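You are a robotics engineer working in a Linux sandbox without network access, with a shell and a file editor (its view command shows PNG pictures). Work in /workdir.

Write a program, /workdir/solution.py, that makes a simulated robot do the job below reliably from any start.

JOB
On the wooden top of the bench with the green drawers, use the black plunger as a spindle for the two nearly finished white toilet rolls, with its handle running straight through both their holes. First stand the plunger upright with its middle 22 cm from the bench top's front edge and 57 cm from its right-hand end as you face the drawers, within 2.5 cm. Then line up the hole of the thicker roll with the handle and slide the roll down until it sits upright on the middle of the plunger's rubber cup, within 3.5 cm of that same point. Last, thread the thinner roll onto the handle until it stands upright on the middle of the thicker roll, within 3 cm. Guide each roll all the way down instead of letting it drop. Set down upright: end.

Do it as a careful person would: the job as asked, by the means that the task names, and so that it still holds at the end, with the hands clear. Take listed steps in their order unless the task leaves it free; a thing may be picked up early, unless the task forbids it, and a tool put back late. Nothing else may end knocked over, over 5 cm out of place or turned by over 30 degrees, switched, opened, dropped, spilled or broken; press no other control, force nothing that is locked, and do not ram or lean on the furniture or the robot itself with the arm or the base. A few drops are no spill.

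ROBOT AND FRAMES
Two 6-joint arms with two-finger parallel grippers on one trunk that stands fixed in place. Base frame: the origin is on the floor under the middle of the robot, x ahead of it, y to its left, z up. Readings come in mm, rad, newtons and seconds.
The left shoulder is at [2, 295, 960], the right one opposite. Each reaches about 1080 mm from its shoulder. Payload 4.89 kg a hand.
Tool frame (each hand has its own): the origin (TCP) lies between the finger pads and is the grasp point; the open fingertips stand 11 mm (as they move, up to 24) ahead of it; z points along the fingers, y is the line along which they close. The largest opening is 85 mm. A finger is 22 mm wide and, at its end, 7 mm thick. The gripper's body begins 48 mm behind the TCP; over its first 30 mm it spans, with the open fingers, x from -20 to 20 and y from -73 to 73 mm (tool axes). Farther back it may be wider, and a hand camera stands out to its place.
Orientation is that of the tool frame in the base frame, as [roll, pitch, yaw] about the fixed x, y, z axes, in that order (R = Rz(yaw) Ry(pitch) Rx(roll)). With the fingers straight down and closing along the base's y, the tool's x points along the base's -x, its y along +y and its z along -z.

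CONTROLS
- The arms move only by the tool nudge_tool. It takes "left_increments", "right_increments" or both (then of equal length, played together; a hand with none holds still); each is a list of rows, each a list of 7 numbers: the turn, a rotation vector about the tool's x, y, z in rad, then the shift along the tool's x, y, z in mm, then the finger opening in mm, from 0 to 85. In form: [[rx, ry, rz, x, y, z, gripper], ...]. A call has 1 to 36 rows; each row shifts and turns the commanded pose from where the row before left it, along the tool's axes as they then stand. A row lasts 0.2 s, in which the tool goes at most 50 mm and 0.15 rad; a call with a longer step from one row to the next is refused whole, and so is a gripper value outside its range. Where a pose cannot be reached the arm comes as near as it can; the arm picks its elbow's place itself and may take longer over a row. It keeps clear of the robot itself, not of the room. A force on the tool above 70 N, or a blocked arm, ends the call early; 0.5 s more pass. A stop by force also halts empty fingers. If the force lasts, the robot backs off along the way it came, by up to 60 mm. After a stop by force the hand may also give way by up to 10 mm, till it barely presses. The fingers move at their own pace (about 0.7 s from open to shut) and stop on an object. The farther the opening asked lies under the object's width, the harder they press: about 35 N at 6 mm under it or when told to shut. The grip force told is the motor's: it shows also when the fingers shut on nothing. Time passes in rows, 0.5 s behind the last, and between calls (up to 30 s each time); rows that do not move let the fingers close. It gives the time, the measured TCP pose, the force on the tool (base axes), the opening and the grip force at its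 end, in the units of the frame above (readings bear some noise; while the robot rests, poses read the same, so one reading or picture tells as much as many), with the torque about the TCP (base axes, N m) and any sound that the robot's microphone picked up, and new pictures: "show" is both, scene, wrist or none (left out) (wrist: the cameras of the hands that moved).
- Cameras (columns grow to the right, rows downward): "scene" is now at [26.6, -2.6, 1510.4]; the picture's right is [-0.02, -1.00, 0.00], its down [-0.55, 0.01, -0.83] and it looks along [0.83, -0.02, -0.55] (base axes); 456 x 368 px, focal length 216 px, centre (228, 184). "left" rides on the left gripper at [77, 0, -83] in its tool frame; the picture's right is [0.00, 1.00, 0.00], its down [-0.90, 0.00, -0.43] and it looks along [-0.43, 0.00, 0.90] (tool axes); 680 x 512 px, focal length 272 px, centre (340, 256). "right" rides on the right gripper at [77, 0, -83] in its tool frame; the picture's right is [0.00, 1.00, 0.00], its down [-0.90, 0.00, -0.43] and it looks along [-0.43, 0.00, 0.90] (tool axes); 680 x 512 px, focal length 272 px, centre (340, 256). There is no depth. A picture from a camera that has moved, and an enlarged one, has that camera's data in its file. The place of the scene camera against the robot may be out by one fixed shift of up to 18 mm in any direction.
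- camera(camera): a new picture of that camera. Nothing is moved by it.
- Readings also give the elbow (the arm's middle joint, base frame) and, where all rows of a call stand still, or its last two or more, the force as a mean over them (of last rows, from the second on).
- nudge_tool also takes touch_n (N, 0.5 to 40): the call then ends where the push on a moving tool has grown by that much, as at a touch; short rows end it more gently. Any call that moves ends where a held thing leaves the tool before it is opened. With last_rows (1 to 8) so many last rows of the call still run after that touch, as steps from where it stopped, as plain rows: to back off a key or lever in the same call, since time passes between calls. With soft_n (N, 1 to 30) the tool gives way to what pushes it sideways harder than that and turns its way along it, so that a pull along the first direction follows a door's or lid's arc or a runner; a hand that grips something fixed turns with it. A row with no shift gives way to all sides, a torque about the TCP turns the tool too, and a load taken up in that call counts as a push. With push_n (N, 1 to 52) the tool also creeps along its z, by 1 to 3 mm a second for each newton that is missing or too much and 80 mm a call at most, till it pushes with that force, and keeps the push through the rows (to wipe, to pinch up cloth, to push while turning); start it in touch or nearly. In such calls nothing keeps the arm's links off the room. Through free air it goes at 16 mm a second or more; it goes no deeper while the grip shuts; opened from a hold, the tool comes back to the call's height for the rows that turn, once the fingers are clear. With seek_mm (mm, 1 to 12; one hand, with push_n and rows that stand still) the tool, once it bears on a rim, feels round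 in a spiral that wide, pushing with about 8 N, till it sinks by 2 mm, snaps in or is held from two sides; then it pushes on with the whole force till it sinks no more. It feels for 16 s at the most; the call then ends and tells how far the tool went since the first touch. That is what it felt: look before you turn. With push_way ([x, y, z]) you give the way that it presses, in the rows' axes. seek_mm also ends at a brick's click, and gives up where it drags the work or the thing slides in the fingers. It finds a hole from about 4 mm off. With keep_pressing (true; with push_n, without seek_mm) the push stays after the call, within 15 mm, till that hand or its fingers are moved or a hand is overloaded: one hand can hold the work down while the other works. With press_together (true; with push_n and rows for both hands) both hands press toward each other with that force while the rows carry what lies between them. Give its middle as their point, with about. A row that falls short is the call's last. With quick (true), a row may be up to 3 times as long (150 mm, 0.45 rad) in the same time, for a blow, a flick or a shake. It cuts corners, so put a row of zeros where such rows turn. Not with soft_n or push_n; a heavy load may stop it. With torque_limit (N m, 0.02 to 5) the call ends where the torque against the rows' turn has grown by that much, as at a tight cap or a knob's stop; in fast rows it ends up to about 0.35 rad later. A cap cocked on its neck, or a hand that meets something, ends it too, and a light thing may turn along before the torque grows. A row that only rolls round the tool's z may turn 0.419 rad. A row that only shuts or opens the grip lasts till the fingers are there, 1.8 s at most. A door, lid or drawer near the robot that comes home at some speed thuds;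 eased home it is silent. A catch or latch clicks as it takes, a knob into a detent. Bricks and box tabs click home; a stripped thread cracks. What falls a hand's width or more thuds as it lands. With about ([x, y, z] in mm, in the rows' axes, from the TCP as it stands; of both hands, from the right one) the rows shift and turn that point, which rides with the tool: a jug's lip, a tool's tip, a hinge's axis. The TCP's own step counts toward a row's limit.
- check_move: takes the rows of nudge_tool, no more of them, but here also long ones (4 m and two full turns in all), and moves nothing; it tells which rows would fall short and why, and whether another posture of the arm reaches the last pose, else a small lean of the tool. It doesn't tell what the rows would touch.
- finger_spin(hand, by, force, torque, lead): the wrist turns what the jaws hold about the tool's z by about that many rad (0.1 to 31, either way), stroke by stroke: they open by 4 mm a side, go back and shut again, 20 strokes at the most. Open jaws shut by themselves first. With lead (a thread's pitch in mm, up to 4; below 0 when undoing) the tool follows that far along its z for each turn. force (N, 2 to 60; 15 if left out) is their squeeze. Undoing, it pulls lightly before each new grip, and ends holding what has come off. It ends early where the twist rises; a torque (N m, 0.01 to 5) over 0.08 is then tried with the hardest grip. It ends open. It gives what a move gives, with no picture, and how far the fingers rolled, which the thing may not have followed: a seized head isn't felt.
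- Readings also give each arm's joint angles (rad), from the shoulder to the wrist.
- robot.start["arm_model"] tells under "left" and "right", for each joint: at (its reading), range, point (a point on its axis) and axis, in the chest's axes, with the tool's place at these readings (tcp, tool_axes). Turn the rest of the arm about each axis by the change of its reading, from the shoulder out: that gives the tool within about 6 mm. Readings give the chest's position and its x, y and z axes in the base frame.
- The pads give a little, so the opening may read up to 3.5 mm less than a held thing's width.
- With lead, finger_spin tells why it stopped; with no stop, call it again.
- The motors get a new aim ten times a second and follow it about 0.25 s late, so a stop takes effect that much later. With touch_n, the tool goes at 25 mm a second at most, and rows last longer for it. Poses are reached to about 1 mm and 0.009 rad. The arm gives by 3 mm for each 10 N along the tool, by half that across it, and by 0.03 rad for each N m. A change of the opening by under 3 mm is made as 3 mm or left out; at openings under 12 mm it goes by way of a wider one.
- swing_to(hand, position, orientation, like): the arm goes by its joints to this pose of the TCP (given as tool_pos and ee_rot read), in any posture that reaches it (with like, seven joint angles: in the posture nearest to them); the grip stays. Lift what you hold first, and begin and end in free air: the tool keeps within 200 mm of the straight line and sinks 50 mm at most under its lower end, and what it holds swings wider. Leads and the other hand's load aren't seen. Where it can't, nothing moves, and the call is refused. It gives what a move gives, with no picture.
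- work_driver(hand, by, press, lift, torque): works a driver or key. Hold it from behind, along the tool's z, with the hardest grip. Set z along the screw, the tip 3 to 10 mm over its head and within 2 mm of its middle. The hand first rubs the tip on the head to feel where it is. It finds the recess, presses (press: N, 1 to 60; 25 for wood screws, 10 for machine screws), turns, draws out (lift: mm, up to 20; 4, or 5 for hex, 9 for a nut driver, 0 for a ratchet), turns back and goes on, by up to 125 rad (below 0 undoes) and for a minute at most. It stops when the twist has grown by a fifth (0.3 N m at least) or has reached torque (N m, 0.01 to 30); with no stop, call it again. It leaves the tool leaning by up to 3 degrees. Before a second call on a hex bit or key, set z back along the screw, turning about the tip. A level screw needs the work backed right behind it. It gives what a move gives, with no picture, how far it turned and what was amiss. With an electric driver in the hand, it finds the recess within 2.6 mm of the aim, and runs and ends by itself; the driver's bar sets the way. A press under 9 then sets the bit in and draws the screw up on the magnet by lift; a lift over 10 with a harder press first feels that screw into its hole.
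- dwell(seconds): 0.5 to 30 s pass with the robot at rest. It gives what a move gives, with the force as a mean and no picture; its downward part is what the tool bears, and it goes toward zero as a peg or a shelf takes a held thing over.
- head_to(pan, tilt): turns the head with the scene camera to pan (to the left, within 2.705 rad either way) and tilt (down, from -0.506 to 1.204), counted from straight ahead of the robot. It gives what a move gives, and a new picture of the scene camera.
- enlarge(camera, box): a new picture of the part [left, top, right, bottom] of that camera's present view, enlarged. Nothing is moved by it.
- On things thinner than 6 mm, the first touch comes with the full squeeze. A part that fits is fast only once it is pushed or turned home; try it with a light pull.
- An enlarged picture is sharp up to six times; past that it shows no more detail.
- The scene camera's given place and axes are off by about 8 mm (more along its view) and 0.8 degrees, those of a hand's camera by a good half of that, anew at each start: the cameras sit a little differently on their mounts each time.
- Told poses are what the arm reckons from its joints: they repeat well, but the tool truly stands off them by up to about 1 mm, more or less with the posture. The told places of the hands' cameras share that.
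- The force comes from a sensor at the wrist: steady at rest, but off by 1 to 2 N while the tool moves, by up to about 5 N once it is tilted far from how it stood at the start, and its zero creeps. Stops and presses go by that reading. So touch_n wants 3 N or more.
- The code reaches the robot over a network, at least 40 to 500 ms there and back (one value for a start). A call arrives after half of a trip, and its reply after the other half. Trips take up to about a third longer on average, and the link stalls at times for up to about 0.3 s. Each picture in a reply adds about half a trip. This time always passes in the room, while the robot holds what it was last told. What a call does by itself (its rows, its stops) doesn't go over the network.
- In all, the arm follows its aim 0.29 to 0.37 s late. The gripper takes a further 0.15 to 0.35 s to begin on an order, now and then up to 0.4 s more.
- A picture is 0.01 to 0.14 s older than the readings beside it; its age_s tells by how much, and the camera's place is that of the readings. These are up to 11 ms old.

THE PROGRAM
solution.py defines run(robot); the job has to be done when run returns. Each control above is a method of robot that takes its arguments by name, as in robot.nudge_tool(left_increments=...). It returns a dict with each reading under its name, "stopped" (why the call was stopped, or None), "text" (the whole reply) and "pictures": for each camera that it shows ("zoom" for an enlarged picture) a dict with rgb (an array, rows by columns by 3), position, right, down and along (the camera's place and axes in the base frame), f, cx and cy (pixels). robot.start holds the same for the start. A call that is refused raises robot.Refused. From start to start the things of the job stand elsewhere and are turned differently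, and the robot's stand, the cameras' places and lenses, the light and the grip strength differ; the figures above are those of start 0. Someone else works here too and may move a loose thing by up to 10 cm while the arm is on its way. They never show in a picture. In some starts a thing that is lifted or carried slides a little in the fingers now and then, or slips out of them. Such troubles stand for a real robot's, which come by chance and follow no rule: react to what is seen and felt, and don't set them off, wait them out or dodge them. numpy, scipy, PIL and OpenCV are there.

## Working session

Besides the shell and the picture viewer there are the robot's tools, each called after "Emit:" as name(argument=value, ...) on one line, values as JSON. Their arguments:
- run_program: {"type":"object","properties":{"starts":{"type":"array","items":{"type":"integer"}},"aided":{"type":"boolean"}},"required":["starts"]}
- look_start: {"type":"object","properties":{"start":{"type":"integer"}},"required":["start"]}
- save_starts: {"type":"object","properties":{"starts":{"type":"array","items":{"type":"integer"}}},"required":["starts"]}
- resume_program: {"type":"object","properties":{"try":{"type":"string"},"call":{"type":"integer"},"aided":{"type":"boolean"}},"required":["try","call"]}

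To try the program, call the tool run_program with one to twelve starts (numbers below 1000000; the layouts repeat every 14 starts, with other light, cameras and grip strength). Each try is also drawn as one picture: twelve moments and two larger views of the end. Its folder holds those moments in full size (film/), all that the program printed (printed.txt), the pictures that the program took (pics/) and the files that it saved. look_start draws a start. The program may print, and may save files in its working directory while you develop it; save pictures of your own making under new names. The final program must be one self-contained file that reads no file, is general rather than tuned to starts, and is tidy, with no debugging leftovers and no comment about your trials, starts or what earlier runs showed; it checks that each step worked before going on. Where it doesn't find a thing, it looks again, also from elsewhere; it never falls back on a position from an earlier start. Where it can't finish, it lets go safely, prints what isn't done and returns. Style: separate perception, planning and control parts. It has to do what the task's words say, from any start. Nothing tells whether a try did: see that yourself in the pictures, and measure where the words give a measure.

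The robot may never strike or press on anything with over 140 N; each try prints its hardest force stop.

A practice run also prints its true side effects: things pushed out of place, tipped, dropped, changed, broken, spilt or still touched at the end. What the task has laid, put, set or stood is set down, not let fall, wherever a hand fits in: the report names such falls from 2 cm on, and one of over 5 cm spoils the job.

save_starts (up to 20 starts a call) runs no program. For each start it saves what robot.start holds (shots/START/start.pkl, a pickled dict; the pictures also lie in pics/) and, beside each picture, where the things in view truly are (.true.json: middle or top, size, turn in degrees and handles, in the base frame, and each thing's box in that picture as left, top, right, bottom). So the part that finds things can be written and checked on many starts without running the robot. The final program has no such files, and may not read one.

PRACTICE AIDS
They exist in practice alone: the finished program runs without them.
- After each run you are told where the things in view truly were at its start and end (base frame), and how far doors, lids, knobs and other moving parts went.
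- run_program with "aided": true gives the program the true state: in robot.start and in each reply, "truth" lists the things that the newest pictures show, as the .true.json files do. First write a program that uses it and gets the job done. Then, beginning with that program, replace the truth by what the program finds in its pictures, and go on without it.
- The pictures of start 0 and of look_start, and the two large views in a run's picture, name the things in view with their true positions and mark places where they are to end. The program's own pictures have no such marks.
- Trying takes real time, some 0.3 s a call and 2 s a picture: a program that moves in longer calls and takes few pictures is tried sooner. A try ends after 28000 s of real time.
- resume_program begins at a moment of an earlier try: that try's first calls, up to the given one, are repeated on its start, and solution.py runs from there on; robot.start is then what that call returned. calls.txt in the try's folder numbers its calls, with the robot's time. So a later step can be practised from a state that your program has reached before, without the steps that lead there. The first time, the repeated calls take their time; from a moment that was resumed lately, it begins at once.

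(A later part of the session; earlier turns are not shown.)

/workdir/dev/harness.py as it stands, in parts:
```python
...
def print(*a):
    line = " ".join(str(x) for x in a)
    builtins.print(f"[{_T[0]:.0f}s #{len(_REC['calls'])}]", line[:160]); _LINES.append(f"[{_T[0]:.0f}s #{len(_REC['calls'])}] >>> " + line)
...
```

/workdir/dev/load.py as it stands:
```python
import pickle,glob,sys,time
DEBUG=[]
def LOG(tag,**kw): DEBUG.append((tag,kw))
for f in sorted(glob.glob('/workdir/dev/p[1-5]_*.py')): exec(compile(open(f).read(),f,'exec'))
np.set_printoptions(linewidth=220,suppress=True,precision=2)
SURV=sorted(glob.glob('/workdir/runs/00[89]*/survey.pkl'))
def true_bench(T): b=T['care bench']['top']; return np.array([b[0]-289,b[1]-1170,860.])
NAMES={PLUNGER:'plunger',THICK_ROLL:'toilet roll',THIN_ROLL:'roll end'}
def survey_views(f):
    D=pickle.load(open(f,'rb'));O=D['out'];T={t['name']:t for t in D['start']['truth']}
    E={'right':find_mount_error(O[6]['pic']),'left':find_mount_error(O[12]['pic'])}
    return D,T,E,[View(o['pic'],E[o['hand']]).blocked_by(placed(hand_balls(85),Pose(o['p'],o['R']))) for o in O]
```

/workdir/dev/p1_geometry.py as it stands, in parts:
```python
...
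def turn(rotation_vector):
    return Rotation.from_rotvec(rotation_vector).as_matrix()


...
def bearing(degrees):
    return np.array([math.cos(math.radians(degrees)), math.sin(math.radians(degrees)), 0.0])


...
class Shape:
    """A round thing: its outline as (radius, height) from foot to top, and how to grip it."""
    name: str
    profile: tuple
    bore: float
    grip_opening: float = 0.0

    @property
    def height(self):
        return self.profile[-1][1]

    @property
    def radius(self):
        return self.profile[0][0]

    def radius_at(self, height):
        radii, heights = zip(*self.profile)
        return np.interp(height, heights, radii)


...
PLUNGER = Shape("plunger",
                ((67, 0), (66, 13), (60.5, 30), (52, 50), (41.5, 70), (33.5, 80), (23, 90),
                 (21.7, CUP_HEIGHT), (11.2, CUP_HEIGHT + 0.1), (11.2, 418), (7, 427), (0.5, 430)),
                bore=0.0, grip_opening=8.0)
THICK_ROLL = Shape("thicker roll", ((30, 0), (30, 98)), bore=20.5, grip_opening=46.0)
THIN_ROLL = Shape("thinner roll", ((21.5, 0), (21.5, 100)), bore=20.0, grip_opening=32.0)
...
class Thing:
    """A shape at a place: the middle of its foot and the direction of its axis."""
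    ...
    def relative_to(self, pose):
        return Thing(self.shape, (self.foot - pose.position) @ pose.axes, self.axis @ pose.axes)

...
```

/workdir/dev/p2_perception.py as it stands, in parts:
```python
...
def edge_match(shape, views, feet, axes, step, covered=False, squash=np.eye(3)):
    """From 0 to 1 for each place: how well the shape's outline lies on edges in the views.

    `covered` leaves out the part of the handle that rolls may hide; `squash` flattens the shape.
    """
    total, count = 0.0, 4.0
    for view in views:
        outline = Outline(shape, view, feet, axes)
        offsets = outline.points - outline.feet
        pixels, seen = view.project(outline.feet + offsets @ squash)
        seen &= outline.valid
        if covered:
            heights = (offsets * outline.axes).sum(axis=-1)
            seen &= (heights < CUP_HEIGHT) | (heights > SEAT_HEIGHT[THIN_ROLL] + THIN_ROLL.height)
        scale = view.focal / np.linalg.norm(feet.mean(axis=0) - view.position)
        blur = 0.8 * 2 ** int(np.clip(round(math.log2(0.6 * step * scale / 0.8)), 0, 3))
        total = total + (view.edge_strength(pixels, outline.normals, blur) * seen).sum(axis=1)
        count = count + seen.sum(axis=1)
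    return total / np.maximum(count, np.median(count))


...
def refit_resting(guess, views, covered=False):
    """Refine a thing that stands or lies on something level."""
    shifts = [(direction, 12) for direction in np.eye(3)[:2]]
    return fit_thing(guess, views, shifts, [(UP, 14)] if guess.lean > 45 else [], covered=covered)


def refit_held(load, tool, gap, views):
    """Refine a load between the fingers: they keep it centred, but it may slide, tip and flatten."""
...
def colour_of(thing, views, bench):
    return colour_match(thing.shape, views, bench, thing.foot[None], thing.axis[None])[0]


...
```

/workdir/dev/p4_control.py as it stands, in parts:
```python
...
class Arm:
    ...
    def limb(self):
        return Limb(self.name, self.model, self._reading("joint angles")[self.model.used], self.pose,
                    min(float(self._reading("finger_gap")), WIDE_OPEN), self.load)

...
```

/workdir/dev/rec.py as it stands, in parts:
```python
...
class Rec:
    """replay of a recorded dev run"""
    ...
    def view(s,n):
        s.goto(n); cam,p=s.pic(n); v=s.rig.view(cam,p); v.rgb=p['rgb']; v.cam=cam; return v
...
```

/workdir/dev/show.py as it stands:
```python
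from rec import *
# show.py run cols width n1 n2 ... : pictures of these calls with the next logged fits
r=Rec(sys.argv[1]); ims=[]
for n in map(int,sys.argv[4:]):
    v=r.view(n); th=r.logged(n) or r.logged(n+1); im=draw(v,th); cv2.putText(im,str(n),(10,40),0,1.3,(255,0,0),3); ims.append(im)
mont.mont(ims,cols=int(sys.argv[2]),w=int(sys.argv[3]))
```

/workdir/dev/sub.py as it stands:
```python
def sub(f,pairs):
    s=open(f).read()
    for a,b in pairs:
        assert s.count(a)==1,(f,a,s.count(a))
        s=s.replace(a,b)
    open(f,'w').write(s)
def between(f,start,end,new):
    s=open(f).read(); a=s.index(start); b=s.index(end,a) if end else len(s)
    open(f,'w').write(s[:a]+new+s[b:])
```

Emit:
run_program(starts=[1,5,8,6,7,13], aided=true)

```text
start 1: the program ran to its end; ended at 394 s after 190 calls; force stops 0; side effects: none; picture: runs/013_start1/film.png
truly, at the start (base frame, mm): plunger middle [718.0, 189.0, 1075.0], turned 84.0 degrees; care bench top [869.0, 600.0, 860.0], turned -90.0 degrees; toilet roll middle [625.0, -212.0, 909.0], turned -32.0 degrees; roll end middle [662.0, -45.0, 910.0], turned -42.0 degrees
truly, at the end (base frame, mm): plunger middle [805.0, 0.0, 1075.0], turned 84.0 degrees; care bench top [869.0, 600.0, 860.0], turned -90.0 degrees; toilet roll middle [804.0, 1.0, 1025.0], turned -34.0 degrees; roll end middle [806.0, 1.0, 1124.0], turned -39.0 degrees
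truly, parts that move: sanitiser box start button slides from 0 (shut) to 3 (open) mm: -0 at the start, -0 to -0 on the way, -0 at the end; face steamer switch slides from 0 (shut) to 16 (open) mm: 0 at the start, 0 to 0 on the way, 0 at the end; sanitiser box lid turns from 0 (shut) to 105 (open) degrees: -0 at the start, -0 to -0 on the way, -0 at the end; water alarm cover turns from 0 (shut) to 110 (open) degrees: -0 at the start, -0 to -0 on the way, -0 at the end; water alarm test button slides from 0 (shut) to 3 (open) mm: -0 at the start, -0 to -0 on the way, -0 at the end; battery tester test button slides from 0 (shut) to 3 (open) mm: -0 at the start, -0 to -0 on the way, -0 at the end; curling wand switch slides from 0 (shut) to 26 (open) mm: 0 at the start, 0 to 0 on the way, 0 at the end; gifts drawer slides from 0 (shut) to 350 (open) mm: 0 at the start, 0 to 0 on the way, 0 at the end
[39s #18] Standing the plunger on its spot.
[115s #53] Threading the thicker roll.
[154s #73] Setback: it isn't clear how the thicker roll sits in the fingers.
[208s #91] Threading the thicker roll.
[303s #144] Threading the thinner roll.
[394s #190] Done: the plunger stands 6 mm from its spot, with both rolls on it.

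start 5: the program ran to its end; ended at 365 s after 155 calls; force stops 0; side effects: none; picture: runs/013_start5/film.png
truly, at the start (base frame, mm): plunger middle [718.0, 287.0, 1075.0], turned -91.0 degrees; care bench top [869.0, 650.0, 860.0], turned -90.0 degrees; toilet roll middle [852.0, -282.0, 909.0], turned 93.0 degrees; roll end middle [680.0, 0.0, 910.0], turned 180.0 degrees
truly, at the end (base frame, mm): plunger middle [800.0, 52.0, 1075.0], turned -105.0 degrees; care bench top [869.0, 650.0, 860.0], turned -90.0 degrees; toilet roll middle [925.0, -261.0, 909.0], turned 96.0 degrees; roll end middle [680.0, 0.0, 910.0], turned 180.0 degrees
truly, parts that move: sanitiser box start button slides from 0 (shut) to 3 (open) mm: -0 at the start, -0 to -0 on the way, -0 at the end; curling wand switch slides from 0 (shut) to 26 (open) mm: 0 at the start, 0 to 0 on the way, 0 at the end; face steamer switch slides from 0 (shut) to 16 (open) mm: 0 at the start, 0 to 0 on the way, 0 at the end; sanitiser box lid turns from 0 (shut) to 105 (open) degrees: -0 at the start, -0 to -0 on the way, -0 at the end; water alarm cover turns from 0 (shut) to 110 (open) degrees: -0 at the start, -0 to -0 on the way, -0 at the end; water alarm test button slides from 0 (shut) to 3 (open) mm: -0 at the start, -0 to -0 on the way, -0 at the end; battery tester test button slides from 0 (shut) to 3 (open) mm: -0 at the start, -0 to -0 on the way, -0 at the end; battery tester cover turns from 0 (shut) to 110 (open) degrees: -0 at the start, -0 to -0 on the way, -0 at the end
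[35s #17] Standing the plunger on its spot.
[109s #52] Moving the thicker roll to a free spot.
[129s #59] Setback: the thicker roll is no longer where it was.
[168s #75] Moving the thicker roll to a free spot.
[168s #75] Setback: there is no place to watch from.
[208s #91] Moving the thicker roll to a free spot.
[208s #91] Setback: there is no place to watch from.
[247s #107] Moving the thicker roll to a free spot.
[247s #107] Setback: there is no place to watch from.
[286s #123] Moving the thicker roll to a free spot.
[286s #123] Setback: there is no place to watch from.
[326s #139] Moving the thicker roll to a free spot.
[326s #139] Setback: there is no place to watch from.
[365s #155] Not in place: thicker roll, thinner roll

start 8: the program ran to its end; ended at 263 s after 148 calls; force stops 0; side effects: none; picture: runs/013_start8/film.png
truly, at the start (base frame, mm): plunger middle [780.0, 190.0, 1075.0], turned 180.0 degrees; care bench top [919.0, 600.0, 860.0], turned -90.0 degrees; toilet roll middle [856.0, -283.0, 909.0], turned -68.0 degrees; roll end middle [746.0, -63.0, 910.0], turned -91.0 degrees
truly, at the end (base frame, mm): plunger middle [844.0, -2.0, 1075.0], turned 164.0 degrees; care bench top [919.0, 600.0, 860.0], turned -90.0 degrees; toilet roll middle [845.0, -2.0, 1025.0], turned -7.0 degrees; roll end middle [843.0, -1.0, 1124.0], turned -91.0 degrees
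truly, parts that move: sanitiser box start button slides from 0 (shut) to 3 (open) mm: -0 at the start, -0 to -0 on the way, -0 at the end; face steamer switch slides from 0 (shut) to 16 (open) mm: 0 at the start, 0 to 0 on the way, 0 at the end; sanitiser box lid turns from 0 (shut) to 105 (open) degrees: -0 at the start, -0 to -0 on the way, -0 at the end; water alarm cover turns from 0 (shut) to 110 (open) degrees: -0 at the start, -0 to -0 on the way, -0 at the end; water alarm test button slides from 0 (shut) to 3 (open) mm: -0 at the start, -0 to -0 on the way, -0 at the end; curling wand switch slides from 0 (shut) to 26 (open) mm: 0 at the start, 0 to 0 on the way, 0 at the end; battery tester test button slides from 0 (shut) to 3 (open) mm: -0 at the start, -0 to -0 on the way, -0 at the end; gifts drawer slides from 0 (shut) to 350 (open) mm: 0 at the start, 0 to 0 on the way, 0 at the end
[32s #16] Standing the plunger on its spot.
[98s #50] Threading the thicker roll.
[186s #104] Threading the thinner roll.
[263s #148] Done: the plunger stands 2 mm from its spot, with both rolls on it.

start 6: the program ran to its end; ended at 277 s after 148 calls; force stops 0; side effects: none; picture: runs/013_start6/film.png
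truly, at the start (base frame, mm): plunger middle [730.0, 190.0, 1075.0], turned 180.0 degrees; care bench top [869.0, 600.0, 860.0], turned -90.0 degrees; toilet roll middle [823.0, -232.0, 909.0], turned 107.0 degrees; roll end middle [680.0, -50.0, 910.0], turned 180.0 degrees
truly, at the end (base frame, mm): plunger middle [799.0, -6.0, 1075.0], turned 174.0 degrees; care bench top [869.0, 600.0, 860.0], turned -90.0 degrees; toilet roll middle [795.0, -5.0, 1025.0], turned 139.0 degrees; roll end middle [797.0, -6.0, 1124.0], turned 179.0 degrees
truly, parts that move: sanitiser box start button slides from 0 (shut) to 3 (open) mm: -0 at the start, -0 to -0 on the way, -0 at the end; face steamer switch slides from 0 (shut) to 16 (open) mm: 0 at the start, 0 to 0 on the way, 0 at the end; sanitiser box lid turns from 0 (shut) to 105 (open) degrees: -0 at the start, -0 to -0 on the way, -0 at the end; water alarm cover turns from 0 (shut) to 110 (open) degrees: -0 at the start, -0 to -0 on the way, -0 at the end; water alarm test button slides from 0 (shut) to 3 (open) mm: -0 at the start, -0 to -0 on the way, -0 at the end; battery tester test button slides from 0 (shut) to 3 (open) mm: -0 at the start, -0 to -0 on the way, -0 at the end; curling wand switch slides from 0 (shut) to 26 (open) mm: 0 at the start, 0 to 0 on the way, 0 at the end; battery tester cover turns from 0 (shut) to 110 (open) degrees: -0 at the start, -0 to -0 on the way, -0 at the end
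[37s #19] Standing the plunger on its spot.
[109s #58] Threading the thicker roll.
[195s #104] Threading the thinner roll.
[277s #148] Done: the plunger stands 4 mm from its spot, with both rolls on it.

start 7: the program ran to its end; ended at 424 s after 219 calls; force stops 0; side effects: none; picture: runs/013_start7/film.png
truly, at the start (base frame, mm): plunger middle [730.0, 240.0, 1075.0], turned 180.0 degrees; care bench top [869.0, 650.0, 860.0], turned -90.0 degrees; toilet roll middle [672.0, -338.0, 909.0], turned 96.0 degrees; roll end middle [680.0, 0.0, 910.0], turned 180.0 degrees
truly, at the end (base frame, mm): plunger middle [800.0, 48.0, 1075.0], turned 156.0 degrees; care bench top [869.0, 650.0, 860.0], turned -90.0 degrees; toilet roll middle [800.0, 47.0, 1025.0], turned 129.0 degrees; roll end middle [802.0, 48.0, 1124.0], turned -165.0 degrees
truly, parts that move: sanitiser box start button slides from 0 (shut) to 3 (open) mm: -0 at the start, -0 to -0 on the way, -0 at the end; face steamer switch slides from 0 (shut) to 16 (open) mm: 0 at the start, 0 to 0 on the way, 0 at the end; sanitiser box lid turns from 0 (shut) to 105 (open) degrees: -0 at the start, -0 to -0 on the way, -0 at the end; water alarm cover turns from 0 (shut) to 110 (open) degrees: -0 at the start, -0 to -0 on the way, -0 at the end; water alarm test button slides from 0 (shut) to 3 (open) mm: -0 at the start, -0 to -0 on the way, -0 at the end; curling wand switch slides from 0 (shut) to 26 (open) mm: 0 at the start, 0 to 0 on the way, 0 at the end; battery tester test button slides from 0 (shut) to 3 (open) mm: -0 at the start, -0 to -0 on the way, -0 at the end; medicine cupboard left door turns from 0 (shut) to 100 (open) degrees: 0 at the start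, 0 to 0 on the way, 0 at the end
[36s #18] Standing the plunger on its spot.
[105s #53] Standing the plunger on its spot.
[133s #67] Setback: the left arm didn't arrive: it fell short.
[175s #85] Standing the plunger on its spot.
[243s #120] Threading the thicker roll.
[338s #173] Threading the thinner roll.
[424s #219] Done: the plunger stands 2 mm from its spot, with both rolls on it.

start 13: the program ran to its end; ended at 297 s after 143 calls; force stops 0; side effects: none; picture: runs/013_start13/film.png
truly, at the start (base frame, mm): plunger middle [716.0, 176.0, 1075.0], turned -85.0 degrees; care bench top [869.0, 600.0, 860.0], turned -90.0 degrees; toilet roll middle [835.0, -263.0, 909.0], turned -9.0 degrees; roll end middle [680.0, -50.0, 910.0], turned 180.0 degrees
truly, at the end (base frame, mm): plunger middle [797.0, -4.0, 1075.0], turned -85.0 degrees; care bench top [869.0, 600.0, 860.0], turned -90.0 degrees; toilet roll middle [796.0, -3.0, 1025.0], turned 52.0 degrees; roll end middle [797.0, -4.0, 1124.0], turned 179.0 degrees
truly, parts that move: sanitiser box start button slides from 0 (shut) to 3 (open) mm: -0 at the start, -0 to -0 on the way, -0 at the end; face steamer switch slides from 0 (shut) to 16 (open) mm: 0 at the start, 0 to 0 on the way, 0 at the end; sanitiser box lid turns from 0 (shut) to 105 (open) degrees: -0 at the start, -0 to -0 on the way, -0 at the end; water alarm cover turns from 0 (shut) to 110 (open) degrees: -0 at the start, -0 to -0 on the way, -0 at the end; water alarm test button slides from 0 (shut) to 3 (open) mm: -0 at the start, -0 to -0 on the way, -0 at the end; battery tester test button slides from 0 (shut) to 3 (open) mm: -0 at the start, -0 to -0 on the way, -0 at the end;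 curling wand switch slides from 0 (shut) to 26 (open) mm: 0 at the start, 0 to 0 on the way, 0 at the end; gifts drawer slides from 0 (shut) to 350 (open) mm: 0 at the start, 0 to 0 on the way, 0 at the end
[38s #18] Standing the plunger on its spot.
[113s #53] Threading the thicker roll.
[210s #100] Threading the thinner roll.
[297s #143] Done: the plunger stands 2 mm from its spot, with both rolls on it.
```

```bash
cd /workdir/runs; grep -v search 013_start1/log.txt | awk -F'[#\\]]' '$2>=53 && $2<=80' | cut -c1-170; echo; grep -v search 013_start7/log.txt | awk -F'[#\\]]' '$2>=18 && $2<=72' | cut -c1-170
```

```text
[115s #53]     left rows 10 -> [ 489.  380. 1279.] gap 85.3 0.1N f [0.3, 0.5, 2.2]  
[115s #53] seat thicker roll [ 793.4   -1.2 1013. ] lean 0.0 ERR [168.4 210.8 104. ] tilt 0 {'match': 0.18, 'white': 0.0}
[115s #53] seat thinner roll [ 800.2   11.3 1126.3] lean 0.0 ERR [138.2  56.3 216.3] tilt 0 {'match': 0.24, 'white': 0.0}
[115s #53] plan  {'plan': ('right', array([ 624., -212.,  932.]), array([ 0.77,  0.  , -0.64]), 85.0, 15)}
[115s #53] >>> Threading the thicker roll.
[124s #54]     left rows 13 -> [ 721.  149. 1326.] gap 85.3 0.1N f [-0.1, 0.4, 2.7]  
[127s #55]     right rows 10 -> [ 540. -212. 1079.] gap 85.3 0.0N f [2.0, -0.4, 0.0]  
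[127s #56] confirm thicker roll [ 623.4 -211.   909. ] lean 0.0 ERR [-1.6  1.   0. ] tilt 0 {'match': 0.53, 'colour': 0.56}
[129s #57]     right rows 5 -> [ 564. -211. 1036.] gap 85.3 0.0N f [2.1, 0.2, -0.4]  
[129s #58] confirm thicker roll [ 623.1 -211.5  909. ] lean 0.0 ERR [-1.9  0.5  0. ] tilt 0 {'match': 0.55, 'colour': 0.6}
[132s #59]     right rows 4 -> [ 584. -211. 1002.] gap 85.3 0.0N f [1.8, 0.2, 0.1]  
[132s #60] confirm thicker roll [ 619.8 -212.8  909. ] lean 0.0 ERR [-5.2 -0.8  0. ] tilt 0 {'match': 0.5, 'colour': 0.6}
[134s #61]     right rows 4 -> [ 597. -213.  971.] gap 85.3 0.2N f [1.5, -0.1, -0.3]  
[134s #62] confirm thicker roll [ 617.8 -213.1  909. ] lean 0.0 ERR [-7.2 -1.1  0. ] tilt 0 {'match': 0.45, 'colour': 0.5}
[136s #63]     right rows 4 -> [ 618. -214.  932.] gap 85.3 0.0N f [2.0, -0.5, -0.4]  
[136s #64] confirm thicker roll [ 626.5 -211.2  909. ] lean 0.0 ERR [1.5 0.8 0. ] tilt 0 {'match': 0.37, 'colour': 0.48}
[137s #65]     right rows 2 -> [ 626. -211.  932.] gap 85.3 0.0N f [1.9, 0.2, -0.3]  
[140s #66]     right rows 1 -> [ 626. -211.  933.] gap 51.7 12.7N f [2.0, 0.1, 2.7]  
[142s #67]     right rows 5 -> [ 626. -211.  987.] gap 51.7 12.4N f [2.2, 0.0, -1.1]  
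[142s #68] confirm plunger [ 804.6   -0.1 1075. ] lean 0.0 ERR [-0.4 -0.1  0. ] tilt 0 {'match': 0.55, 'colour': 0.38}
[145s #69]     right rows 9 -> [ 708. -114.  987.] gap 51.7 12.3N f [1.6, -0.2, -0.5]  
[151s #70]     right rows 25 -> [ 708. -115. 1380.] gap 51.2 12.5N f [2.1, 0.2, -1.1]  
[154s #71]     right rows 11 -> [ 804.    0. 1395.] gap 51.2 12.2N f [1.5, -0.2, -1.0]  
[154s #73] held thicker roll [ 802.3   -1.2 1372.3] lean 1.8 ERR [-0.7 -0.2  1.3] tilt 1 {'match': 0.35}
[154s #73] >>> Setback: it isn't clear how the thicker roll sits in the fingers.
[156s #74]     right rows 2 -> [ 804.    0. 1395.] gap 51.2 12.4N f [1.5, -0.4, -1.1]  
[162s #75]     right rows 21 -> [ 490.    1. 1395.] gap 51.2 12.3N f [2.3, -0.2, -1.4]  
[169s #76]     right rows 34 -> [810. 171. 988.] gap 51.2 12.3N f [1.5, -0.1, -0.5]  
[174s #77]     right rows 23 -> [809. 171. 933.] gap 51.7 12.5N f [2.6, 0.2, 0.8] touch stopped in row 22 (right hand): the force on the tool changed by as mu
[176s #78]     right rows 1 -> [809. 171. 933.] gap 85.3 0.1N f [2.3, 0.2, -0.1]  
[178s #79]     left rows 5 -> [ 721.  149. 1390.] gap 85.3 0.1N f [-0.4, 0.2, 1.8]  
[182s #80]     right rows 16 -> [ 809.  170. 1165.] gap 85.3 0.1N f [2.5, -0.1, -0.7]  

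[36s #18]     right rows 10 -> [ 476. -318. 1279.] gap 85.2 0.0N f [0.0, 0.4, -0.3]  
[36s #18] seat thicker roll [ 718.9  228.7 1022. ] lean 0.0 ERR [ 46.9 566.7 113. ] tilt 0 {'match': 0.18, 'white': 0.0}
[36s #18] seat thinner roll [ 723.   247.9 1115.3] lean 0.0 ERR [ 43.  247.9 205.3] tilt 0 {'match': 0.25, 'white': 0.0}
[36s #18] >>> Standing the plunger on its spot.
[36s #18] plan  {'plan': ('left', array([ 731.,  241., 1090.]), array([ 0.77,  0.  , -0.64]), 85.0, -15)}
[46s #19]     right rows 14 -> [ 715.  -98. 1079.] gap 85.2 0.0N f [-0.4, 0.7, -0.2]  
[49s #20]     left rows 11 -> [ 648.  241. 1239.] gap 85.2 0.0N f [1.4, 1.0, -2.1]  
[49s #21] confirm plunger [ 728.4  239.7 1075. ] lean 0.0 ERR [-1.6 -0.3  0. ] tilt 0 {'match': 0.62, 'colour': 0.24}
[51s #22]     left rows 4 -> [ 668.  240. 1194.] gap 85.2 0.1N f [1.3, 1.2, -2.7]  
[51s #23] confirm plunger [ 728.4  239.7 1075. ] lean 0.0 ERR [-1.6 -0.3  0. ] tilt 0 {'match': 0.63, 'colour': 0.31}
[53s #24]     left rows 4 -> [ 689.  240. 1159.] gap 85.2 0.0N f [1.3, 0.5, -2.2]  
[53s #25] confirm plunger [ 730.7  239.7 1075. ] lean 0.0 ERR [ 0.7 -0.3  0. ] tilt 0 {'match': 0.62, 'colour': 0.29}
[55s #26]     left rows 4 -> [ 708.  239. 1128.] gap 85.2 0.1N f [1.5, 0.9, -1.8]  
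[55s #27] confirm plunger [ 730.7  239.7 1075. ] lean 0.0 ERR [ 0.7 -0.3  0. ] tilt 0 {'match': 0.63, 'colour': 0.29}
[56s #28]     left rows 4 -> [ 731.  241. 1091.] gap 85.2 0.1N f [1.0, 0.8, -2.0]  
[56s #29] confirm plunger [ 732.   239.7 1075. ] lean 0.0 ERR [ 2.  -0.3  0. ] tilt 0 {'match': 0.61, 'colour': 0.36}
[58s #30]     left rows 2 -> [ 732.  240. 1090.] gap 85.2 0.1N f [1.0, 0.6, -1.8]  
[60s #31]     left rows 1 -> [ 731.  240. 1090.] gap 18.9 24.7N f [0.5, 2.2, -1.8]  
[62s #32]     left rows 5 -> [ 732.  239. 1145.] gap 18.3 24.4N f [1.1, 1.5, -6.1]  
[65s #33]     left rows 14 -> [ 800.   50. 1144.] gap 18.3 24.6N f [0.6, 0.8, -5.9]  
[65s #35] held plunger [ 798.4   50.1 1130.8] lean 0.5 ERR [0.4 0.1 1.8] tilt 0 {'match': 0.69}
[72s #36]     left rows 32 -> [ 800.   50. 1110.] gap 20.1 20.1N f [1.3, 0.6, -4.2] touch stopped in row 20 (left hand): the force on the tool changed by as muc
[72s #38] held plunger [ 783.7   53.8 1079. ] lean 3.7 ERR [ 3.7 -1.2  2. ] tilt 2 {'match': 0.43}
[75s #39]     left rows 1 -> [ 799.   50. 1110.] gap 85.2 0.0N f [0.5, 0.7, -2.8]  
[78s #40]     left rows 12 -> [ 719.   71. 1258.] gap 85.2 0.1N f [0.7, 0.6, -2.8]  
[82s #41]     right rows 18 -> [ 554. -120. 1310.] gap 85.2 0.0N f [0.4, 0.3, 0.2]  
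[85s #43]     right rows 11 -> [ 553. -420. 1311.] gap 85.2 0.0N f [0.2, 0.5, 0.1]  
[89s #45]     left rows 12 -> [ 530.  180. 1311.] gap 85.2 0.1N f [0.5, 0.2, -0.7]  
[92s #47]     left rows 12 -> [ 556.  480. 1310.] gap 85.2 0.1N f [0.5, -0.4, -0.8]  
[92s #48] seat thicker roll [ 785.1   70.9 1026.7] lean 0.0 ERR [113.1 408.9 117.7] tilt 0 {'match': 0.18, 'white': 0.0}
[92s #48] seat thinner roll [ 761.1   52.9 1120.6] lean 0.0 ERR [ 81.1  52.9 210.6] tilt 0 {'match': 0.3, 'white': 0.0}
[99s #49]     right rows 14 -> [ 740. -121. 1228.] gap 85.2 0.1N f [0.3, 0.3, 0.5]  
[102s #51]     right rows 10 -> [ 659. -350. 1231.] gap 85.2 0.0N f [0.4, 0.1, 0.4]  
[105s #53]     right rows 10 -> [ 489. -319. 1280.] gap 85.2 0.0N f [-0.3, -0.1, -0.4]  
[105s #53] seat thicker roll [ 761.2   71.  1032.8] lean 0.0 ERR [ 89.2 409.  123.8] tilt 0 {'match': 0.18, 'white': 0.0}
[105s #53] seat thinner roll [ 769.5   71.  1113. ] lean 0.0 ERR [ 89.5  71.  203. ] tilt 0 {'match': 0.24, 'white': 0.0}
[105s #53] >>> Standing the plunger on its spot.
[105s #53] plan  {'plan': ('left', array([ 773.,   59., 1090.]), array([ 0.74, -0.2 , -0.64]), 85.0, -15)}
[116s #54]     right rows 15 -> [ 743. -110. 1122.] gap 85.2 0.1N f [-0.2, 1.1, -0.6]  
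[120s #55]     left rows 16 -> [ 693.   81. 1238.] gap 85.2 0.1N f [1.2, 1.7, -2.1]  
[120s #56] confirm plunger [ 772.1   58.6 1075. ] lean 0.0 ERR [0.1 0.6 0. ] tilt 0 {'match': 0.63, 'colour': 0.25}
[122s #57]     left rows 4 -> [ 714.   74. 1194.] gap 85.2 0.1N f [0.1, 0.9, -2.9]  
[122s #58] confirm plunger [ 771.1   58.6 1075. ] lean 0.0 ERR [-0.9  0.6  0. ] tilt 0 {'match': 0.63, 'colour': 0.3}
[124s #59]     left rows 4 -> [ 733.   69. 1160.] gap 85.2 0.1N f [0.9, 0.9, -2.6]  
[124s #60] confirm plunger [ 772.6   58.  1075. ] lean 0.0 ERR [ 0.6 -0.   0. ] tilt 0 {'match': 0.65, 'colour': 0.29}
[125s #61]     left rows 4 -> [ 751.   64. 1129.] gap 85.2 0.0N f [0.0, 1.1, -2.2]  
[125s #62] confirm plunger [ 772.6   58.  1075. ] lean 0.0 ERR [ 0.6 -0.   0. ] tilt 0 {'match': 0.63, 'colour': 0.29}
[127s #63]     left rows 4 -> [ 772.   58. 1090.] gap 85.2 0.0N f [0.7, 1.0, -2.2]  
[127s #64] confirm plunger [ 772.9   58.  1075. ] lean 0.0 ERR [ 0.9 -0.   0. ] tilt 0 {'match': 0.65, 'colour': 0.37}
[130s #65]     left rows 1 -> [ 772.   58. 1090.] gap 18.9 24.1N f [0.4, 1.6, -1.2]  
[131s #66]     left rows 5 -> [ 772.   57. 1146.] gap 20.4 25.0N f [0.2, 0.1, -2.1]  
[133s #67]     left rows 3 -> [ 798.   50. 1151.] gap 18.3 22.1N f [-2.3, 0.5, 8.4]  
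[133s #67] >>> Setback: the left arm didn't arrive: it fell short.
[134s #68]     left rows 25 -> [ 798.   50. 1151.] gap 18.3 22.3N f [-0.1, 1.3, -1.9] touch stopped in row 3 (left hand): the force on the tool changed by as much
[137s #69]     left rows 1 -> [ 798.   50. 1151.] gap 84.9 0.2N f [0.4, 1.2, -3.4]  
[141s #70]     left rows 16 -> [ 799.   49. 1389.] gap 84.9 0.1N f [0.5, 0.6, -2.8]  
[145s #71]     right rows 18 -> [ 742. -111. 1390.] gap 85.2 0.1N f [-0.1, 0.6, -0.4]  
```

```bash
cd /workdir/dev; python3 show.py 013_start1 3 640 56 60 62 64 72 73
```

```text
(no output)
```

View /workdir/pics/m.png

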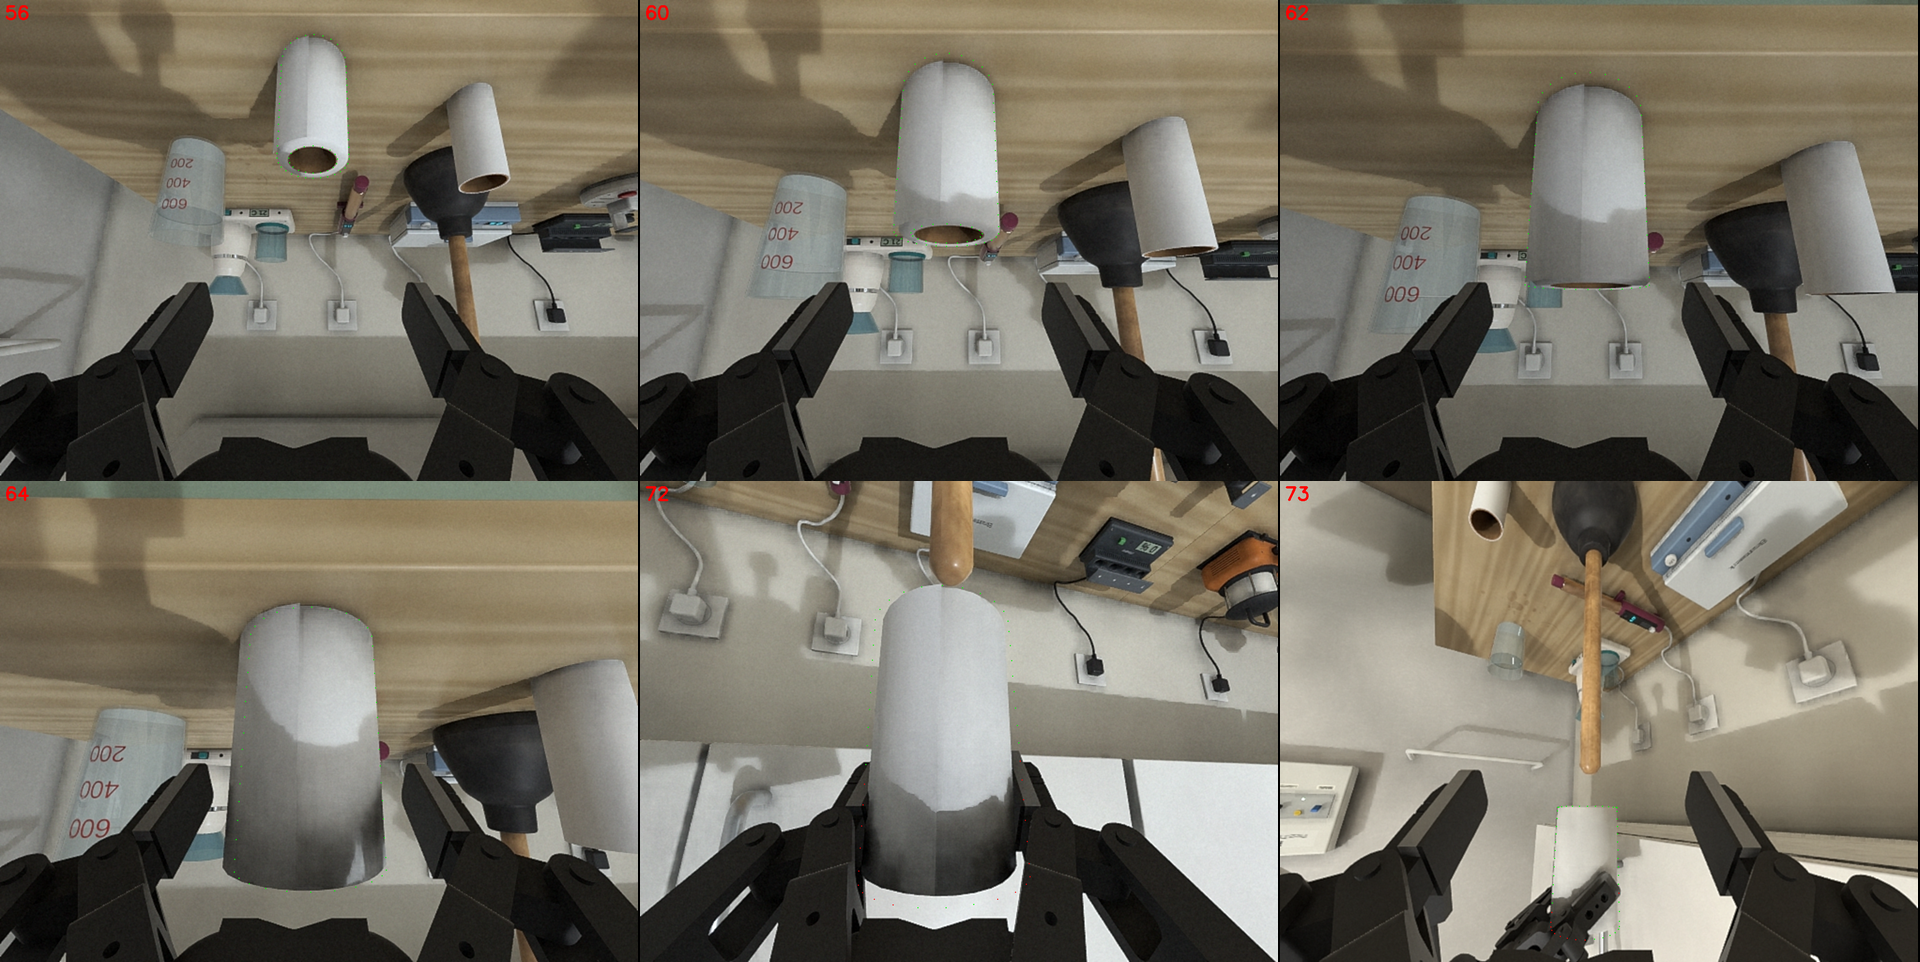

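```bash
cd /workdir/dev; cat > reg.py <<'E'
"""replay all recorded confirm/held fits; usage: reg.py pattern 'python to exec' """
from rec import *
import collections
def events(pattern):
    for d in sorted(glob.glob('/workdir/runs/'+pattern)):
        if not os.path.exists(d+'/rec.pkl'): continue
        r=Rec(os.path.basename(d))
        for n,tag,kw in r.log:
            if tag not in('confirm','held'): continue
            sh={x.name:x for x in (PLUNGER,THICK_ROLL,THIN_ROLL)}[kw['thing'][0]]
            t=next((t for name,k,rr in r.calls[max(n-2,0):n][::-1] for t in rr.get('truth') or [] if t['name']=={'plunger':'plunger','thicker roll':'toilet roll','thinner roll':'roll end'}[sh.name]),None)
            if t is None: continue
            th=Thing(sh,kw['thing'][1],kw['thing'][2])
            if np.linalg.norm(th.middle-t['centre'])>14: continue
            two=(n-1) in r.files
            yield r,n,tag,th,t,([n-1,n] if two else [n])
if __name__=='__main__':
    exec(sys.argv[2]); rng=np.random.default_rng(0); S=collections.defaultdict(list)
    only=sys.argv[3] if len(sys.argv)>3 else ''
    for r,n,tag,th,t,ns in events(sys.argv[1]):
        if only not in th.shape.name: continue
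        vs=[r.view(k) for k in ns]; c=np.array(t['centre'])
        if tag=='confirm':
            if len(ns)>1: continue
            g=Thing(th.shape,th.foot+(c-th.middle+rng.normal(0,1.5,3))*(1,1,0),th.axis); f,m=refit_resting(g,vs)
            a=rng.uniform(0,360); neg=refit_resting(Thing(g.shape,g.foot+rng.uniform(30,90)*bearing(a),g.axis),vs)[1]
        else:
            arm=r.rig.arms[vs[0].cam]; ax=turn(rng.normal(0,.03,3))@th.axis
            g=Thing(th.shape,c+rng.normal(0,3,3)-ax*th.shape.height/2,ax).relative_to(arm.pose); f,m=refit_held(g,arm.pose,arm.limb.opening,vs); neg=0
        S[tag,th.shape.name].append((np.linalg.norm((f.middle-c)[:2]),abs(f.middle-c)[2],abs(f.lean-t['tilt']),m,neg,r.d[-9:]+'#%d'%n))
    for k,v in sorted(S.items()):
        A=np.array([x[:5] for x in v]); print(k,len(v),'xy',np.percentile(A[:,0],[50,90,100]).round(1),'z',np.percentile(A[:,1],[50,90,100]).round(1),'lean',np.percentile(A[:,2],[50,100]).round(1),'match',np.percentile(A[:,3],[0,10,50]).round(2),'neg',np.percentile(A[:,4],[50,95,100]).round(2),v[A[:,0].argmax()][5],v[A[:,3].argmin()][5])
E
python3 - <<'E'
from sub import *
sub('p2_perception.py',[("        blur = 0.8 * 2 ** int(np.clip(round(math.log2(0.6 * step * scale / 0.8)), 0, 3))","        blur = 0.8 * 2 ** int(np.clip(round(math.log2(0.75 * max(step, shape.roughness) * scale)), 0, 3))")])
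sub('p1_geometry.py',[("    grip_opening: float = 0.0\n","    grip_opening: float = 0.0\n    roughness: float = 0.0\n")])
E
V(){ python3 reg.py '01[13]*' "THICK_ROLL=replace(THICK_ROLL,profile=(($1,0),($1,98)),roughness=$2)" thick | sed "s/^/$1 $2 /"; }
(V 30 0; V 30 1.5; V 30 2.5) > /tmp/a5.txt & (V 30.8 0; V 30.8 1.5; V 30.8 2.5) > /tmp/a8.txt; wait; cat /tmp/a5.txt /tmp/a8.txt
```

```text
30 0 ('confirm', 'thicker roll') 54 xy [1.4 4.7 7.4] z [0. 0. 0.] lean [0. 0.] match [0.37 0.43 0.53] neg [0.2  0.28 0.35] 11_start1#62 13_start1#64
30 0 ('held', 'thicker roll') 59 xy [1.7 2.9 3.7] z [0.8 1.4 3.1] lean [0.6 2. ] match [0.35 0.38 0.47] neg [0. 0. 0.] 13_start1#125 13_start6#76
30 1.5 ('confirm', 'thicker roll') 54 xy [1.4 3.8 6.2] z [0. 0. 0.] lean [0. 0.] match [0.47 0.49 0.57] neg [0.21 0.34 0.4 ] 11_start1#62 13_start1#62
30 1.5 ('held', 'thicker roll') 59 xy [1.4 2.8 3.7] z [0.7 1.5 2.8] lean [0.5 2. ] match [0.38 0.42 0.51] neg [0. 0. 0.] 13_start1#125 13_start6#76
30 2.5 ('confirm', 'thicker roll') 54 xy [1.5 3.8 6. ] z [0. 0. 0.] lean [0. 0.] match [0.48 0.57 0.62] neg [0.25 0.37 0.42] 3_start13#62 11_start4#80
30 2.5 ('held', 'thicker roll') 59 xy [1.5 2.6 3.5] z [0.5 1.6 2.7] lean [0.6 2.1] match [0.42 0.48 0.54] neg [0. 0. 0.] 13_start1#125 13_start6#76
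30.8 0 ('confirm', 'thicker roll') 54 xy [2.4 4.1 5.2] z [0. 0. 0.] lean [0. 0.] match [0.4  0.45 0.55] neg [0.2  0.3  0.36] 11_start1#62 13_start1#64
30.8 0 ('held', 'thicker roll') 59 xy [1.7 2.9 3.7] z [0.9 2.1 4. ] lean [0.8 2.8] match [0.31 0.36 0.46] neg [0. 0. 0.] 13_start1#119 13_start1#73
30.8 1.5 ('confirm', 'thicker roll') 54 xy [2.3 3.8 5.1] z [0. 0. 0.] lean [0. 0.] match [0.49 0.53 0.58] neg [0.22 0.35 0.37] 3_start13#60 11_start4#80
30.8 1.5 ('held', 'thicker roll') 59 xy [1.7 3.  3.5] z [0.9 2.  4. ] lean [0.8 2.2] match [0.35 0.4  0.5 ] neg [0. 0. 0.] 13_start1#119 13_start1#73
30.8 2.5 ('confirm', 'thicker roll') 54 xy [2.1 3.9 7.3] z [0. 0. 0.] lean [0. 0.] match [0.49 0.56 0.62] neg [0.25 0.36 0.38] 13_start7#129 11_start4#80
30.8 2.5 ('held', 'thicker roll') 59 xy [1.7 3.  3.7] z [0.5 2.2 2.8] lean [0.6 3. ] match [0.4  0.45 0.53] neg [0. 0. 0.] 13_start7#149 13_start1#73
```

```bash
cd /workdir/dev; python3 - <<'E'
from sub import *
sub('p1_geometry.py',[("bore=20.5, grip_opening=46.0)","bore=20.5, grip_opening=46.0, roughness=2.5)")])
sub('reg.py',[("neg=refit_resting(Thing(g.shape,g.foot+rng.uniform(30,90)*bearing(a),g.axis),vs)[1]","nf,neg=refit_resting(Thing(g.shape,g.foot+rng.uniform(25,90)*bearing(a),g.axis),vs); C[th.shape.name].append((m,colour_of(f,vs,r.bench),neg,colour_of(nf,vs,r.bench)))"),
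("S=collections.defaultdict(list)","S=collections.defaultdict(list); C=collections.defaultdict(list)"),
("    for k,v in sorted(S.items()):","    for k,v in C.items():\n        v=np.array(v); print(k,'colour pos',np.percentile(v[:,1],[0,10,50]),'neg',np.percentile(v[:,3],[50,95,100]),'sum pos',np.percentile(v[:,0]+v[:,1]/3,[0,10,50]),'neg',np.percentile(v[:,2]+v[:,3]/3,[50,95,100]))\n    for k,v in sorted(S.items()):")])
E
V(){ python3 reg.py '01[13]*' "THIN_ROLL=replace(THIN_ROLL,roughness=$1);PLUNGER=replace(PLUNGER,roughness=$1)" $2| sed "s/^/$1 /"; }
(V 0 ) > /tmp/a5.txt & (V 1.5 thin; V 1.5 plu) > /tmp/a8.txt; wait; cat /tmp/a5.txt /tmp/a8.txt
```

```text
0 plunger colour pos [0.11 0.16 0.27] neg [0.03 0.18 0.32] sum pos [0.48 0.62 0.69] neg [0.25 0.39 0.56]
0 thicker roll colour pos [0.35 0.39 0.47] neg [0.08 0.31 0.51] sum pos [0.63 0.71 0.79] neg [0.25 0.42 0.69]
0 thinner roll colour pos [0.33 0.41 0.5 ] neg [-0.07  0.3   0.34] sum pos [0.61 0.74 0.85] neg [0.2  0.39 0.48]
0 ('confirm', 'plunger') 89 xy [1.5 3.3 6.9] z [0. 0. 0.] lean [0. 0.] match [0.42 0.54 0.61] neg [0.23 0.36 0.46] 13_start7#90 13_start8#118
0 ('confirm', 'thicker roll') 54 xy [1.5 3.8 5.7] z [0. 0. 0.] lean [0. 0.] match [0.48 0.57 0.62] neg [0.23 0.36 0.52] 3_start13#62 11_start4#80
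0 ('confirm', 'thinner roll') 45 xy [0.9 1.6 3.2] z [0. 0. 0.] lean [0. 0.] match [0.5  0.58 0.68] neg [0.21 0.34 0.38] 13_start7#182 13_start8#115
0 ('held', 'plunger') 27 xy [0.8 1.8 2.1] z [1.9 3.  3.5] lean [0.3 0.6] match [0.56 0.62 0.66] neg [0. 0. 0.] 11_start4#32 13_start7#38
0 ('held', 'thicker roll') 59 xy [1.5 2.4 3. ] z [0.6 1.6 2.1] lean [0.7 2.4] match [0.42 0.49 0.55] neg [0. 0. 0.] 13_start1#122 13_start6#76
0 ('held', 'thinner roll') 35 xy [0.7 1.3 1.6] z [0.4 1.3 1.7] lean [0.7 1.6] match [0.43 0.49 0.55] neg [0. 0. 0.] 13_start1#174 13_start6#123
1.5 thinner roll colour pos [0.34 0.41 0.5 ] neg [-0.    0.38  0.56] sum pos [0.64 0.8  0.86] neg [0.23 0.4  0.43]
1.5 ('confirm', 'thinner roll') 45 xy [1.  2.  4.5] z [0. 0. 0.] lean [0. 0.] match [0.53 0.62 0.69] neg [0.22 0.35 0.42] 11_start2#116 13_start8#115
1.5 ('held', 'thinner roll') 35 xy [0.7 1.4 1.9] z [0.5 1.4 1.8] lean [0.7 2. ] match [0.44 0.51 0.56] neg [0. 0. 0.] 11_start3#118 13_start8#134
1.5 plunger colour pos [0.11 0.16 0.27] neg [0.04 0.16 0.33] sum pos [0.47 0.58 0.7 ] neg [0.28 0.39 0.49]
1.5 ('confirm', 'plunger') 89 xy [1.6 3.5 9.3] z [0. 0. 0.] lean [0. 0.] match [0.36 0.49 0.61] neg [0.26 0.36 0.43] 11_start5#28 11_start5#28
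1.5 ('held', 'plunger') 27 xy [0.8 1.9 2.1] z [1.6 2.9 3.5] lean [0.3 0.6] match [0.56 0.62 0.66] neg [0. 0. 0.] 11_start4#35 13_start7#38
```

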